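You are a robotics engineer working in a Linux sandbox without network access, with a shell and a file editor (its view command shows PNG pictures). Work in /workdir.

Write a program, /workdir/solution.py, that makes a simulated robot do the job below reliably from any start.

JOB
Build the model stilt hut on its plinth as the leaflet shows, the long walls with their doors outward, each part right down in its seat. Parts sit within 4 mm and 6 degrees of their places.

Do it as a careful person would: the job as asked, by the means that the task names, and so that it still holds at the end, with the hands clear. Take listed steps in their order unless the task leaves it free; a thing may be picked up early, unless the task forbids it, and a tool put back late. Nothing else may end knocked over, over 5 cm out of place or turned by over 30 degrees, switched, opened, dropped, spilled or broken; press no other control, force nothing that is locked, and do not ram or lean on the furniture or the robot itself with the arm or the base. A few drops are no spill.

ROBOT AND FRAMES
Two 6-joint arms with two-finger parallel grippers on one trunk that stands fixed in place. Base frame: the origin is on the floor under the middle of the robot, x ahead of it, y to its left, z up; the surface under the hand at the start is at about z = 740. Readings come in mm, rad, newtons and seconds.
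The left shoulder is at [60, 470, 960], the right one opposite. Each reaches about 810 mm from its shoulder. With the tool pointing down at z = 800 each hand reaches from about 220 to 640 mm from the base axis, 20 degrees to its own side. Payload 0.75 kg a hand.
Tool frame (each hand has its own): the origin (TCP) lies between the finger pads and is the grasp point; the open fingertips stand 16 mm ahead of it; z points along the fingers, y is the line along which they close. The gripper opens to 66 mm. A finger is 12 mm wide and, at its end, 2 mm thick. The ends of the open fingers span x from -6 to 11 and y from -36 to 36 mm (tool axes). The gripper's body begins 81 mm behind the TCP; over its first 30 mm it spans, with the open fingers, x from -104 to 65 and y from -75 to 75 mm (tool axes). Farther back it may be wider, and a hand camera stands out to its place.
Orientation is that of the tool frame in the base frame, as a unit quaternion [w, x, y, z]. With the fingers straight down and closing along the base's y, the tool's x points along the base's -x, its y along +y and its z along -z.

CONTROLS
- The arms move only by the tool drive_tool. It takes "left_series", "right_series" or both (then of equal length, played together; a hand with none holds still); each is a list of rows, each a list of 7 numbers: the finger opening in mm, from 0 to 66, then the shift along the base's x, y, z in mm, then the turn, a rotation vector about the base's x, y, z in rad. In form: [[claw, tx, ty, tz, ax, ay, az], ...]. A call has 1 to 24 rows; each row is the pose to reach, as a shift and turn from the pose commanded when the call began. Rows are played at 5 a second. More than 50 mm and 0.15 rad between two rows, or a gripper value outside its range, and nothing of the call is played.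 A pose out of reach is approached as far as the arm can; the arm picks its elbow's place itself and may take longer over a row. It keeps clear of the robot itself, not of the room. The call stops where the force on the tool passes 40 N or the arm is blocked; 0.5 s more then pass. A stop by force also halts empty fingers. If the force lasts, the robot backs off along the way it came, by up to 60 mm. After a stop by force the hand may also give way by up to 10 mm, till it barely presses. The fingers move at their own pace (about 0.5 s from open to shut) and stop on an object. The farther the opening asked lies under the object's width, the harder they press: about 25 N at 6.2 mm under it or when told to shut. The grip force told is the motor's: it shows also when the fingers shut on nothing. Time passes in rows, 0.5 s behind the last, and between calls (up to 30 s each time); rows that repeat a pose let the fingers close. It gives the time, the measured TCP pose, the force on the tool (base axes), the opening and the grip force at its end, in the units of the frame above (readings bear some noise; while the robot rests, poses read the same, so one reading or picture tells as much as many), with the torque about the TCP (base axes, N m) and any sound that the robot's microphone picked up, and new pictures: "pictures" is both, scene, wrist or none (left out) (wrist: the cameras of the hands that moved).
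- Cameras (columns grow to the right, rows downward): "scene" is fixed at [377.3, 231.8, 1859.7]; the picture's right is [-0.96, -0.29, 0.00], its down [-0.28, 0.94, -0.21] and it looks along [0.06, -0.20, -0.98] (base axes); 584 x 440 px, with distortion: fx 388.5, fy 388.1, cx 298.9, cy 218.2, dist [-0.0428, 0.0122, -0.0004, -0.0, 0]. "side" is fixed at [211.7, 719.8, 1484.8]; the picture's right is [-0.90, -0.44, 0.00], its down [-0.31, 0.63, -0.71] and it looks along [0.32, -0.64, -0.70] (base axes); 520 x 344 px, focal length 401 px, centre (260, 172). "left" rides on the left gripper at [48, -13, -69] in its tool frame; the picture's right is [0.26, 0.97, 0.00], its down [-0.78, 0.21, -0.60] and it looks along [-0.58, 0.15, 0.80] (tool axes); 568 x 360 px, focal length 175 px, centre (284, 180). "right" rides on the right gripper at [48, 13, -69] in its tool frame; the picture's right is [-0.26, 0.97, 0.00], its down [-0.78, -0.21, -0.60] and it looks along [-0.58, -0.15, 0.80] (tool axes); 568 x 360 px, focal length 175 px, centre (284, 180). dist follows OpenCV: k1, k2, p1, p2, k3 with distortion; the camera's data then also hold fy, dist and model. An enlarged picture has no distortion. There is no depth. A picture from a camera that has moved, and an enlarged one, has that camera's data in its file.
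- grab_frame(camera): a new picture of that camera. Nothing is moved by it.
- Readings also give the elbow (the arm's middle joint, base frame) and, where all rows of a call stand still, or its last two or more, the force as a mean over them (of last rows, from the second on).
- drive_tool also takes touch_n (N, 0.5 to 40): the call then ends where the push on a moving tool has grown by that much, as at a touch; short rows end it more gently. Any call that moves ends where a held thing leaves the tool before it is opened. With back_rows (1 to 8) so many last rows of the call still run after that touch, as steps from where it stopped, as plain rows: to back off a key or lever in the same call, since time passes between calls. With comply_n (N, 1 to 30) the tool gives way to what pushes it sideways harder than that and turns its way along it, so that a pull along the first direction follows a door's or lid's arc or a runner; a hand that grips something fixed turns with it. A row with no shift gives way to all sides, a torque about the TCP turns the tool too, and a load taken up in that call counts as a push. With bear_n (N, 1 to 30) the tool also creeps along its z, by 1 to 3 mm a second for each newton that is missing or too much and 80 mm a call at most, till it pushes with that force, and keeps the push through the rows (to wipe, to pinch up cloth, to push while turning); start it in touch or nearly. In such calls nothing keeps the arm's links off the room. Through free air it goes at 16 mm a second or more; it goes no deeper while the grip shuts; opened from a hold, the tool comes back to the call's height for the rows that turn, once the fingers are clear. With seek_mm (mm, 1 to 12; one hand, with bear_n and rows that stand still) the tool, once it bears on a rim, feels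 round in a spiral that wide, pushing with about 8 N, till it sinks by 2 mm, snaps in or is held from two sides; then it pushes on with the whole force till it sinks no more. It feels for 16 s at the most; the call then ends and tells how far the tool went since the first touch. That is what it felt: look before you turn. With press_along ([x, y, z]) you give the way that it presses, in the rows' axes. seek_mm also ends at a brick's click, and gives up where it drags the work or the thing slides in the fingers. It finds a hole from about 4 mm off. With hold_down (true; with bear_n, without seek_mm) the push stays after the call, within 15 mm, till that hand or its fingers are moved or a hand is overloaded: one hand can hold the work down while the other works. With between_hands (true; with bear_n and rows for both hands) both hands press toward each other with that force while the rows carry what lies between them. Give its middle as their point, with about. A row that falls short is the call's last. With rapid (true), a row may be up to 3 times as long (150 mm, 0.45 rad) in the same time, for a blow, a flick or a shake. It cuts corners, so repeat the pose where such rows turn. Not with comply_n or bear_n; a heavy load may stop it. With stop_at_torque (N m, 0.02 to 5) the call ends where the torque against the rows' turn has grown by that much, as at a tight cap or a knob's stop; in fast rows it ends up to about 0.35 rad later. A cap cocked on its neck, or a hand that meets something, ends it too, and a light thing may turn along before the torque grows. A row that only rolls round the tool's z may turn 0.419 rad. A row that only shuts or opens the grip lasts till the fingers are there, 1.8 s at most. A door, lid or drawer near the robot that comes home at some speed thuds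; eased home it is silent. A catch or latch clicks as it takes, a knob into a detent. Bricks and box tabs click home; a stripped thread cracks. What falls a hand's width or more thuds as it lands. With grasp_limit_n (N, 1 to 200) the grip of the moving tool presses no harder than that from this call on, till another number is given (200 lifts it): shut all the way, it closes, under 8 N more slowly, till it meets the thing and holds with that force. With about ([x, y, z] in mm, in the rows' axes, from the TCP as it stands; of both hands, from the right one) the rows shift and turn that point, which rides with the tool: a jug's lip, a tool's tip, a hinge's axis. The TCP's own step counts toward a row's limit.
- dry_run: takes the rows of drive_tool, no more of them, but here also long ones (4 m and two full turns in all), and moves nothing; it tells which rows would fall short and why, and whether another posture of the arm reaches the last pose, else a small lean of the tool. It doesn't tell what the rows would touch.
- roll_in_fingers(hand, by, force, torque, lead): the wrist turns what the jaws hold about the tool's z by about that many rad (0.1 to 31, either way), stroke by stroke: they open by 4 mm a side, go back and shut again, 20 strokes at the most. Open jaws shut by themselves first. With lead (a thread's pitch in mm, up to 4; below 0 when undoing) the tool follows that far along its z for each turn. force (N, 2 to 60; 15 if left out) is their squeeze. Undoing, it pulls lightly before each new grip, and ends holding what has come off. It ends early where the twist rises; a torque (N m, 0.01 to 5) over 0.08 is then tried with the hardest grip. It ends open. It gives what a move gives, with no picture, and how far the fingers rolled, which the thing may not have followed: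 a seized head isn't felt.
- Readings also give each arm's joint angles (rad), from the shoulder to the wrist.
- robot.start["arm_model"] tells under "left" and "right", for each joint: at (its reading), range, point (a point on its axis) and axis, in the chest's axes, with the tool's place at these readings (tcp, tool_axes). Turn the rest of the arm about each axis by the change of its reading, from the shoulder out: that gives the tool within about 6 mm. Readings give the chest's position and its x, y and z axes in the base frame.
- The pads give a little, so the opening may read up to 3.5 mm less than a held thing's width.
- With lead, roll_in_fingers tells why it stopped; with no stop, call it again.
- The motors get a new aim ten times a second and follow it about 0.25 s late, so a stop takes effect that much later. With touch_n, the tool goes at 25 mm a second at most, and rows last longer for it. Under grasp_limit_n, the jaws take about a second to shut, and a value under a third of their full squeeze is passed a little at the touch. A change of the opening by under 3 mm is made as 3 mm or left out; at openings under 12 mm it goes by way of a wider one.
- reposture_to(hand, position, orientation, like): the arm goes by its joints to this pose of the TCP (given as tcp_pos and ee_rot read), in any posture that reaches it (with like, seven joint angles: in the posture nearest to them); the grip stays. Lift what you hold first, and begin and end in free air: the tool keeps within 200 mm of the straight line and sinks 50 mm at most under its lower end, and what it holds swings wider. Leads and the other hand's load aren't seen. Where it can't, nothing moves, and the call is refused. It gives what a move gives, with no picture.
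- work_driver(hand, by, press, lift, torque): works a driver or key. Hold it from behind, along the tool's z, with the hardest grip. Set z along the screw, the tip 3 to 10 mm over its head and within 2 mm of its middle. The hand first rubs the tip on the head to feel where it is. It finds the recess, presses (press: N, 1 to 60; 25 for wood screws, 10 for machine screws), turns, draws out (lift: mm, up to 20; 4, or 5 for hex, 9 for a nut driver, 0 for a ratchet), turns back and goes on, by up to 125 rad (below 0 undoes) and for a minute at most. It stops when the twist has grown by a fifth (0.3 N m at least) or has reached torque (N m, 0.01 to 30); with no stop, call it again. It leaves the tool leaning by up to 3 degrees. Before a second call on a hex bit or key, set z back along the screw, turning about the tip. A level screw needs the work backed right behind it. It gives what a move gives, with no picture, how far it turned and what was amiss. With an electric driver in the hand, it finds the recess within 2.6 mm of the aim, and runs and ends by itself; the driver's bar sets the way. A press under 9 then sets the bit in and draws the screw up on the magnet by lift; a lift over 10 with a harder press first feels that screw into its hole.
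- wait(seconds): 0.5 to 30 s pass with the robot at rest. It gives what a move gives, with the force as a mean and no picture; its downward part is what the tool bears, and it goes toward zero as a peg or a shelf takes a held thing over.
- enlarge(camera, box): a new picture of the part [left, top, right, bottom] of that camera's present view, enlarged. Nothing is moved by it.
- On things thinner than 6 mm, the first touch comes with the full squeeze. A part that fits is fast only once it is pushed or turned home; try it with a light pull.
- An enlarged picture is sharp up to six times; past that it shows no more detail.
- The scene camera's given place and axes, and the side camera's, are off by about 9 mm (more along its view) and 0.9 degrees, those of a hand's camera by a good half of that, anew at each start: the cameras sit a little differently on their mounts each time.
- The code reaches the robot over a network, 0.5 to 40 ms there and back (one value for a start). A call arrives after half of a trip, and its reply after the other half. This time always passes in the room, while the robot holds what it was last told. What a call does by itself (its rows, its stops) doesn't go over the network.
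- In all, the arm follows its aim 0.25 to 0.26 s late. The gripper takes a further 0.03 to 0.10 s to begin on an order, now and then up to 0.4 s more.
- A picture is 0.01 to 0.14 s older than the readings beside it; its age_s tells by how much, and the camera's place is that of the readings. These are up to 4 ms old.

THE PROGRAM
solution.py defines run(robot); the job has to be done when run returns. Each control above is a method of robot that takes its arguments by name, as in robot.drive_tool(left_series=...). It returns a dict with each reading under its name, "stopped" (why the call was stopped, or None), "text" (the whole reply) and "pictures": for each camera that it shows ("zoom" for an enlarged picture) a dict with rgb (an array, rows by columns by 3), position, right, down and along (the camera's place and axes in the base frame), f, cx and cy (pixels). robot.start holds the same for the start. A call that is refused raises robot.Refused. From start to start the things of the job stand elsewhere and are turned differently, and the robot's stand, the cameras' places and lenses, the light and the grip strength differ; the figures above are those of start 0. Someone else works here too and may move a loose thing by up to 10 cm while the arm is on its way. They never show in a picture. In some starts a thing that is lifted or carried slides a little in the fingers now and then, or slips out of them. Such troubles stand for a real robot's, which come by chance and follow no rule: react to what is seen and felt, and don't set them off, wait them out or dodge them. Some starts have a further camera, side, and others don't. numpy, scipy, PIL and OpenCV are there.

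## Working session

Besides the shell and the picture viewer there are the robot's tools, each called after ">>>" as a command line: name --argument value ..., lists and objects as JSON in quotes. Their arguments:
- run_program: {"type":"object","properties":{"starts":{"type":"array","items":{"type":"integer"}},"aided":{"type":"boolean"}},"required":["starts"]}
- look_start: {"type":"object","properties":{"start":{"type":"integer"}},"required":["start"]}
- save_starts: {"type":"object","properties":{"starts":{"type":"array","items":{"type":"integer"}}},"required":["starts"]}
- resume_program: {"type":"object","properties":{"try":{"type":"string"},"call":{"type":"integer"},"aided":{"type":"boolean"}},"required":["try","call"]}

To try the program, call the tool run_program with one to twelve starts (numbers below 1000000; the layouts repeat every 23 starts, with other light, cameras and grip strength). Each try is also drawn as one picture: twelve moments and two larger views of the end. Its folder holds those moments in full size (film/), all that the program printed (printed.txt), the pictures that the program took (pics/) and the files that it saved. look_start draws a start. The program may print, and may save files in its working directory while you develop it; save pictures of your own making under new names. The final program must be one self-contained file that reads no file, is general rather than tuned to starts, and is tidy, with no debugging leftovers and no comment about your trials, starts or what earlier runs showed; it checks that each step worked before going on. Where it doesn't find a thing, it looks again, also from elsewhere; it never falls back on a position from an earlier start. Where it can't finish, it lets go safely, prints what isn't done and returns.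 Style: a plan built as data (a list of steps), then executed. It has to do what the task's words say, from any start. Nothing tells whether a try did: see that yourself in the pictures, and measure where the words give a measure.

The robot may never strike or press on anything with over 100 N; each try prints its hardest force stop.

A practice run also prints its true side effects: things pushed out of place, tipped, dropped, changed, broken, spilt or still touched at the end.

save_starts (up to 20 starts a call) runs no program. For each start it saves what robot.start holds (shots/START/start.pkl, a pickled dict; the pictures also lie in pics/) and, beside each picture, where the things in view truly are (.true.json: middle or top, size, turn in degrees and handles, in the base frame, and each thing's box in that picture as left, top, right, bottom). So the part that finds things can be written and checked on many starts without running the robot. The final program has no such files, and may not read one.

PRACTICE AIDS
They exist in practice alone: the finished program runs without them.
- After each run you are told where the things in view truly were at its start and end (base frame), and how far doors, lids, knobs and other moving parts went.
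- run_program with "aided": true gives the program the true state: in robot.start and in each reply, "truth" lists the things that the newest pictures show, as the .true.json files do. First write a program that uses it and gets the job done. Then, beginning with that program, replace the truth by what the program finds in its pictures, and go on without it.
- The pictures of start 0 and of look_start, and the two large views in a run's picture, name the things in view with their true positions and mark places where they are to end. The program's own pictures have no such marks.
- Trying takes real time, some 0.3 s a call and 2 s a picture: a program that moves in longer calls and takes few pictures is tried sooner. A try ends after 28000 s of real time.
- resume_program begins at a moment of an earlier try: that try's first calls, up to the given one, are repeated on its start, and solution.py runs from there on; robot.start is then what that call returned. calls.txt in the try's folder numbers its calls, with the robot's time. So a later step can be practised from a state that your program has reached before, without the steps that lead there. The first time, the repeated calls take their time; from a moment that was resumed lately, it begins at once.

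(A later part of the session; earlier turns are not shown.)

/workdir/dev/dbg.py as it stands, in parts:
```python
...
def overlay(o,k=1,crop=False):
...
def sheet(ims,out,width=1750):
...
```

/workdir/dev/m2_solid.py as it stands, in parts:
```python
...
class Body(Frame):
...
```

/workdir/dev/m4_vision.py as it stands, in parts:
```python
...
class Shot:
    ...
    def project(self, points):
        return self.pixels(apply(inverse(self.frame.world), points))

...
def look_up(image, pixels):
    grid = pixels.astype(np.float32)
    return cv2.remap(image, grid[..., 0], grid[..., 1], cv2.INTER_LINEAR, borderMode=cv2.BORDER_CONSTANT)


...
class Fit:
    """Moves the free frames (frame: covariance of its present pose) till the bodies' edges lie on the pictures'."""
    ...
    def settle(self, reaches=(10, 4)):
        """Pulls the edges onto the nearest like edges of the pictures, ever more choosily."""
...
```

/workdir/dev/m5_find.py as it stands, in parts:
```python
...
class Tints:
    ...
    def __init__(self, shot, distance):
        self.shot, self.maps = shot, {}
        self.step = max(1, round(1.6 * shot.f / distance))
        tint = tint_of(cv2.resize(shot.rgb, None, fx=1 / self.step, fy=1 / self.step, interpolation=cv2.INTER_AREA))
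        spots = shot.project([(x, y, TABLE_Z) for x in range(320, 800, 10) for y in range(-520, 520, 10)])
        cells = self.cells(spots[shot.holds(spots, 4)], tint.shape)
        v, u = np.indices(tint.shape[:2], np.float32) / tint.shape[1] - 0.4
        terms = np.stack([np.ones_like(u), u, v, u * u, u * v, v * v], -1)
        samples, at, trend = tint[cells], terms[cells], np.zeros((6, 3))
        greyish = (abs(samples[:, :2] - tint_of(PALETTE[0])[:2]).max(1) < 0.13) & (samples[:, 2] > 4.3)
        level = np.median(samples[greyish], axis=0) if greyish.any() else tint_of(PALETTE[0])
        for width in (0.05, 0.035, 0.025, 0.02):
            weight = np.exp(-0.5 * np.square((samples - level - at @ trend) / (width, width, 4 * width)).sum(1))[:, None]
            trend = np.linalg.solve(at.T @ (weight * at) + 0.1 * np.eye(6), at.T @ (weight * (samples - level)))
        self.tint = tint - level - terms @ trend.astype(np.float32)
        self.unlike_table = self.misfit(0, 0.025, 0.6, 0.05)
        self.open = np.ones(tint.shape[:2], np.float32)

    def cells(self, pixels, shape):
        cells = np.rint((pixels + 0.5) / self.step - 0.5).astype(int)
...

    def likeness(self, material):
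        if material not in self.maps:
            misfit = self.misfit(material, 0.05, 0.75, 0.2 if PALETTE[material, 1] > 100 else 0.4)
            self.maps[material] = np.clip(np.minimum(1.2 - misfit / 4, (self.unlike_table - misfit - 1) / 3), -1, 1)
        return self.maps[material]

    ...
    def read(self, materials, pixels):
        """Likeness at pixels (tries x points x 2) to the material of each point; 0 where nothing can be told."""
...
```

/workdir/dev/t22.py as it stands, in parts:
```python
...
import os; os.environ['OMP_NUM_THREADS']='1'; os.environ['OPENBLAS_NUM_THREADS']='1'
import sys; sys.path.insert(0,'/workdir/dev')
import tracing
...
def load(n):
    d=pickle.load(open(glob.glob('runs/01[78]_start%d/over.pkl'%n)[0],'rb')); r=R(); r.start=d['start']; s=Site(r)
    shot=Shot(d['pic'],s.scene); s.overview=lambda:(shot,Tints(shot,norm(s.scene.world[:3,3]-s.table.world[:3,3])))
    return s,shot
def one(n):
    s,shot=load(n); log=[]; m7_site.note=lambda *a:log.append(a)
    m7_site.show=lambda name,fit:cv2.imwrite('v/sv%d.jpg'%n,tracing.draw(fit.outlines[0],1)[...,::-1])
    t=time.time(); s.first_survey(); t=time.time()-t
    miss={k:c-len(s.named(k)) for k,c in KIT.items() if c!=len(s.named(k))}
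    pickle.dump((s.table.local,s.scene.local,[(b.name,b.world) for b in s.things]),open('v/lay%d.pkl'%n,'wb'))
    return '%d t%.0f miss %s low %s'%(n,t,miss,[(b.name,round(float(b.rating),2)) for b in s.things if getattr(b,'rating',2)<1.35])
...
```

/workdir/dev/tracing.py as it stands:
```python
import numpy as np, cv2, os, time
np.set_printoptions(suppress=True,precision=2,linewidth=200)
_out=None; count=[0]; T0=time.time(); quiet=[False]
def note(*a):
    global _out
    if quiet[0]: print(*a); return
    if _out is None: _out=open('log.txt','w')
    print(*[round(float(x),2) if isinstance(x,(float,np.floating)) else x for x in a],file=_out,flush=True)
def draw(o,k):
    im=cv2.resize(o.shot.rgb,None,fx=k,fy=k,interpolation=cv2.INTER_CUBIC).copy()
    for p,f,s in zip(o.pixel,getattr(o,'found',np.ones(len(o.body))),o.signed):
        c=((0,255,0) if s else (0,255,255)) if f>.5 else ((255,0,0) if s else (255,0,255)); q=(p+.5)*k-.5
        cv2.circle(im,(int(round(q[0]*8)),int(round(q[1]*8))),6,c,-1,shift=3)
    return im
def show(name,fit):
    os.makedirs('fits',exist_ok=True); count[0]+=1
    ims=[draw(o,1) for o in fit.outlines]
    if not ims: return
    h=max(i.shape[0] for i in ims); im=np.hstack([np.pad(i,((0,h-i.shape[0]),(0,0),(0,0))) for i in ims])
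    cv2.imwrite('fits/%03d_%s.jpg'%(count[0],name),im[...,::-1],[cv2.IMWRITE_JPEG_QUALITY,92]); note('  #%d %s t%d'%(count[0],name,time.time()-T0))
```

View /workdir/v/a.png

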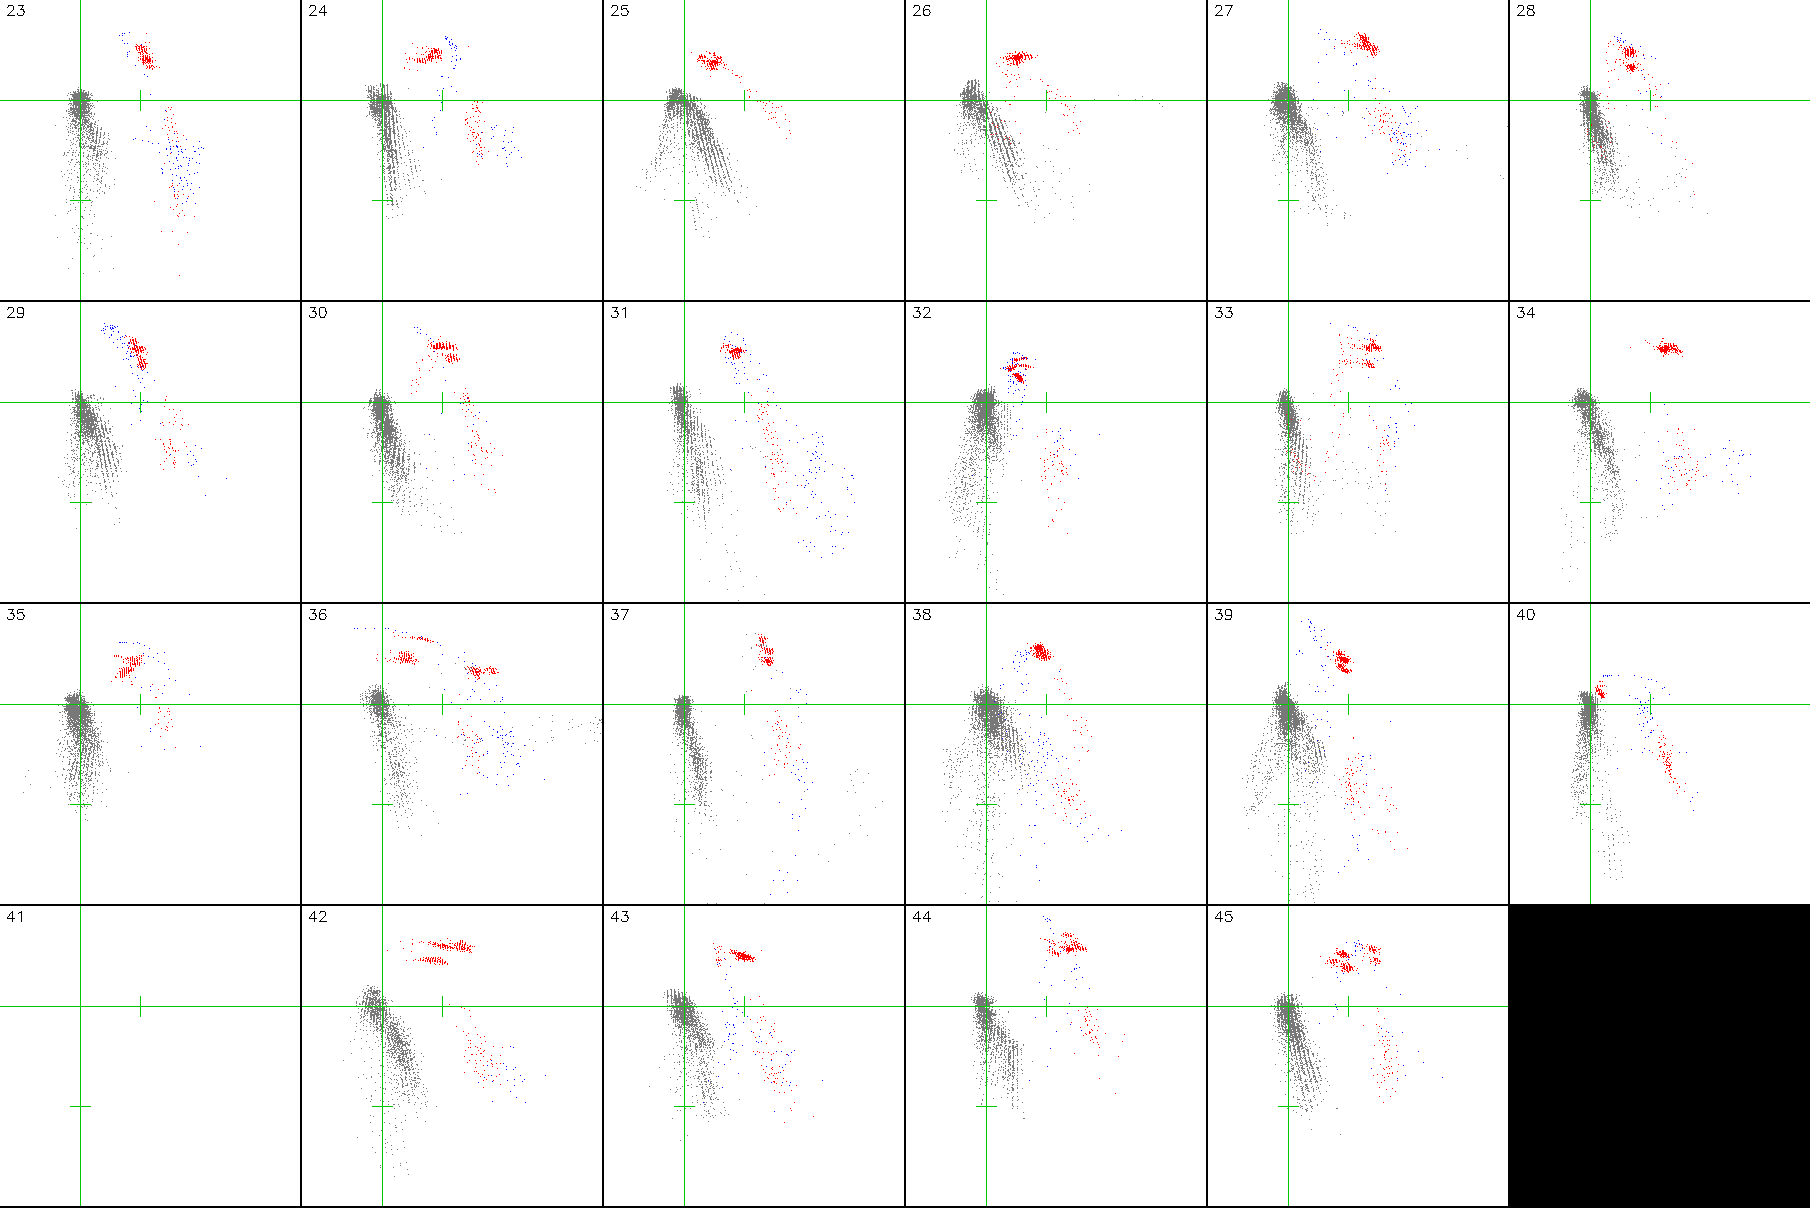

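```bash
cd /workdir && python3 - <<'EOF'
s=open('dev/m5_find.py').read()
s=s.replace('''        self.open = np.ones(tint.shape[:2], np.float32)
''','''        self.open = np.ones(tint.shape[:2], np.float32)
        self.maps[MATERIALS.index("white")] = self.whiteness()
''')
s=s.replace('''    def likeness(self, material):''','''    def whiteness(self):
        """White is brighter than the table or, in the shade, warmer than the table's shadows."""
        red, blue, bright = self.tint.transpose(2, 0, 1)
        apart = (red - blue + np.where(bright > 0, 0.6, 0.14) * bright - 0.04) / 0.035
        plain = np.minimum((0.3 - (red - blue) - 0.3 * np.maximum(bright, 0)) / 0.05, (0.12 - abs(red + blue + 0.02)) / 0.04)
        return np.clip(np.minimum(np.maximum(apart, -0.6), np.minimum(plain, (bright + 0.9) / 0.2)), -1, 1)

    def likeness(self, material):''')
open('dev/m5_find.py','w').write(s)
EOF
python3 dev/t22.py
```

```text
23 t15 miss {} low [('flag', 1.34)]
24 t15 miss {} low [('stilt', 1.32), ('stilt', 1.31), ('stilt', 1.31)]
25 t14 miss {} low []
26 t16 miss {} low [('railing', 1.08), ('flag', 0.91)]
27 t13 miss {} low [('wall', 1.33), ('flag', 1.02)]
28 t15 miss {} low [('railing', 1.16), ('end', 1.35)]
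29 t15 miss {} low []
30 t15 miss {} low [('flag', 1.29)]
31 t15 miss {} low [('wall', 1.2)]
32 t15 miss {} low [('flag', 1.24)]
33 t17 miss {} low [('stilt', 1.33), ('railing', 1.14)]
34 t19 miss {'flag': 1, 'stilt': 2} low []
35 t15 miss {} low [('stilt', 1.35), ('stilt', 1.31)]
36 t14 miss {} low [('stilt', 1.35), ('stilt', 1.3)]
37 t16 miss {} low [('end', 1.21), ('end', 1.21), ('flag', 1.18)]
38 t17 miss {} low [('end', 1.23), ('end', 1.21), ('flag', 1.2)]
39 t17 miss {} low [('end', 1.32), ('end', 1.24), ('flag', 1.23)]
40 t17 miss {} low [('railing', 1.26), ('railing', 1.19)]
41 t17 miss {'end': 2} low [('railing', 1.1), ('railing', 0.93), ('flag', 1.01)]
42 t14 miss {'flag': 1} low []
43 t15 miss {} low [('end', 1.31), ('flag', 0.87)]
44 t15 miss {} low [('flag', 1.05)]
45 t14 miss {} low [('stilt', 1.32), ('end', 1.34)]
```

```bash
cd /workdir && cat > dev/t24.py <<'EOF'
import sys; sys.path.insert(0,'/workdir/dev')
from t22 import *
from dbg import sheet,overlay
ims=[]
for a in sys.argv[1:]:
    n,kind=a.split(':'); n=int(n)
    s,shot=load(n); tab,cam,th=pickle.load(open('v/lay%d.pkl'%n,'rb')); s.scene.local=cam; s.table.local=tab
    B=[Body(k,SHAPES[k],m) for k,m in th]+[s.table]
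    for b in B:
        if b.name==kind:
            f=Fit([(shot,[b])],{},B,spacing=5).settle((3,)); im=overlay(f.outlines[0],3,True).copy(); cv2.putText(im,str(n),(2,14),0,.5,(0,0,255)); ims.append(im)
ims.sort(key=lambda i:i.shape[0]); sheet(ims,'v/a.png',1800)
EOF
python3 dev/t24.py 26:flag 27:flag 41:flag 43:flag 44:flag 37:flag 26:railing 28:railing 33:railing 41:railing 34:rack 37:end 38:end 31:wall
```

```text
(no output)
```

View /workdir/v/a.png

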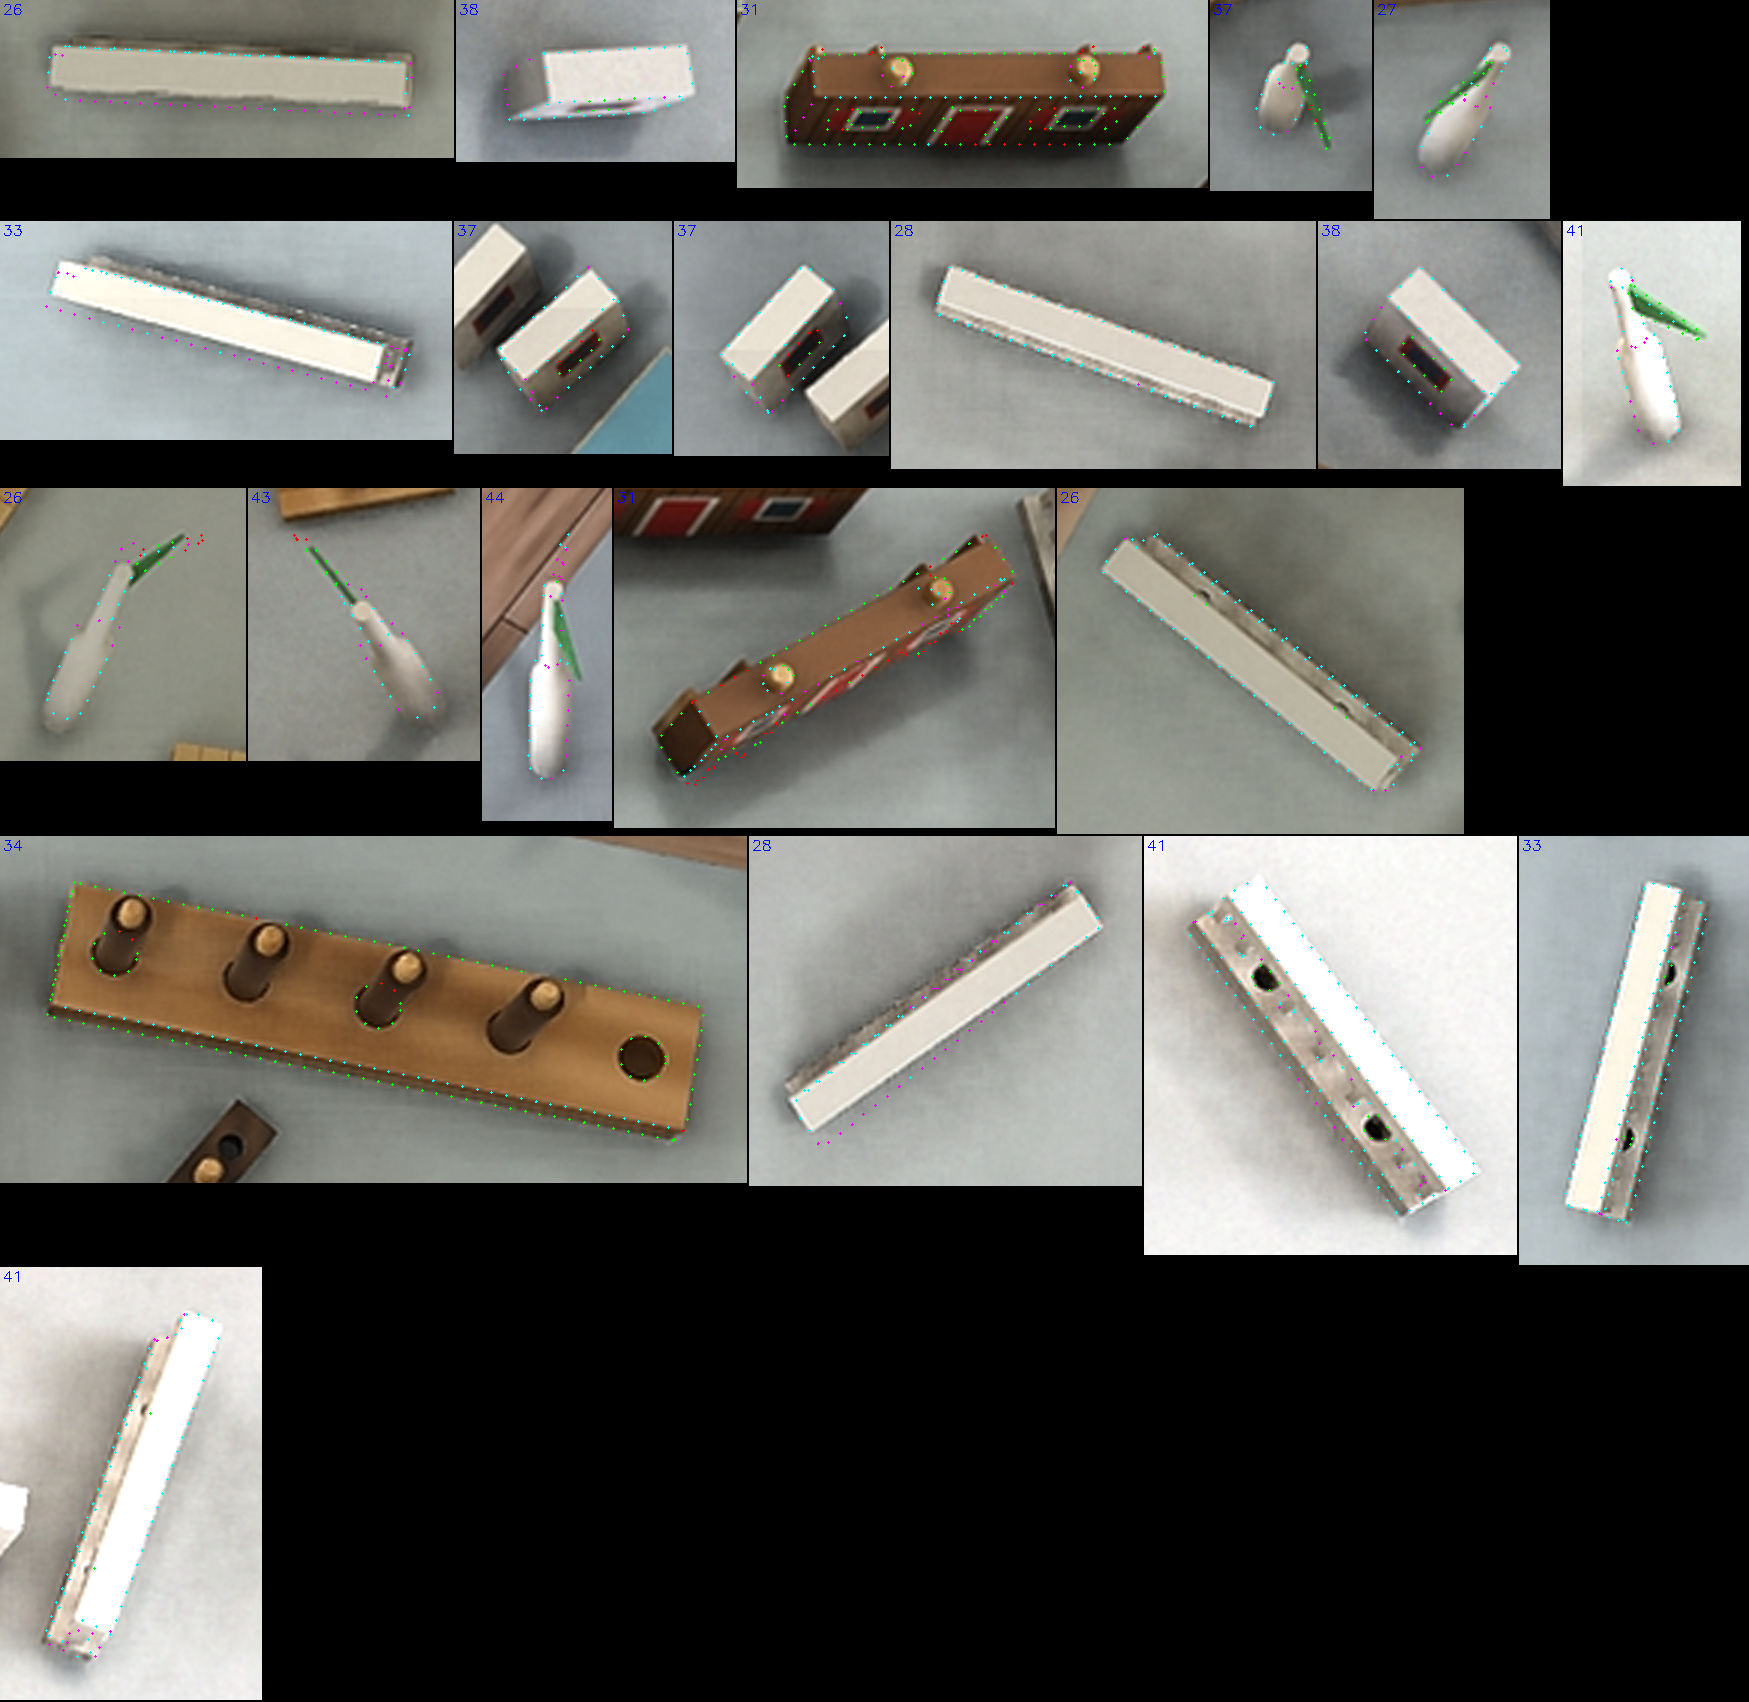

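```bash
cd /workdir && cat > dev/t25.py <<'EOF'
import sys; sys.path.insert(0,'/workdir/dev')
from t22 import *
from dbg import sheet
ims=[]
for n in (25,34,37,41,30,27):
    s,shot=load(n); tab,cam,th=pickle.load(open('v/lay%d.pkl'%n,'rb')); s.scene.local=cam
    z=833; xs=np.arange(-200,300,1.5); ys=np.arange(-700,700,1.5)
    P=np.stack(np.meshgrid(xs,ys,indexing='ij'),-1); P=np.concatenate([P,np.full(P.shape[:2]+(1,),z)],-1)
    im=look_up(shot.rgb,shot.project(P)); im=(255*(im/255.)**.5).astype(np.uint8)
    for x in(100,150,200): cv2.line(im,(0,int((x+200)/1.5)),(999,int((x+200)/1.5)),(255,0,0)); cv2.putText(im,str(x),(0,int((x+200)/1.5)),0,.4,(255,255,0))
    for y in(-600,-470,0,470,600): cv2.line(im,(int((y+700)/1.5),0),(int((y+700)/1.5),999),(255,0,0))
    ims.append(im)
sheet(ims,'v/a.png',1900)
EOF
python3 dev/t25.py; python3 - <<'EOF'
import pickle
d=pickle.load(open('/workdir/runs/017_start23/over.pkl','rb')); print(d['start'].keys()); print(d['start']['pictures']['left'].keys())
EOF
cat runs/016_start7/calls.txt | head -5
```

```text
dict_keys(['stopped', 'text', 't', 'left_tcp_pos', 'left_ee_rot', 'left_contact_force', 'left_torque', 'left_grip_width', 'left_finger_force', 'left_joint angles', 'left_elbow', 'right_tcp_pos', 'right_ee_rot', 'right_contact_force', 'right_torque', 'right_grip_width', 'right_finger_force', 'right_joint angles', 'right_elbow', 'chest position', 'chest axes', 'pictures', 'arm_model'])
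dict_keys(['position', 'right', 'down', 'along', 'f', 'cx', 'cy', 'age_s', 'rgb'])
1 2.1 s reposture_to
2 5.0 s drive_tool
3 7.2 s drive_tool
4 8.1 s drive_tool
5 9.0 s drive_tool
```

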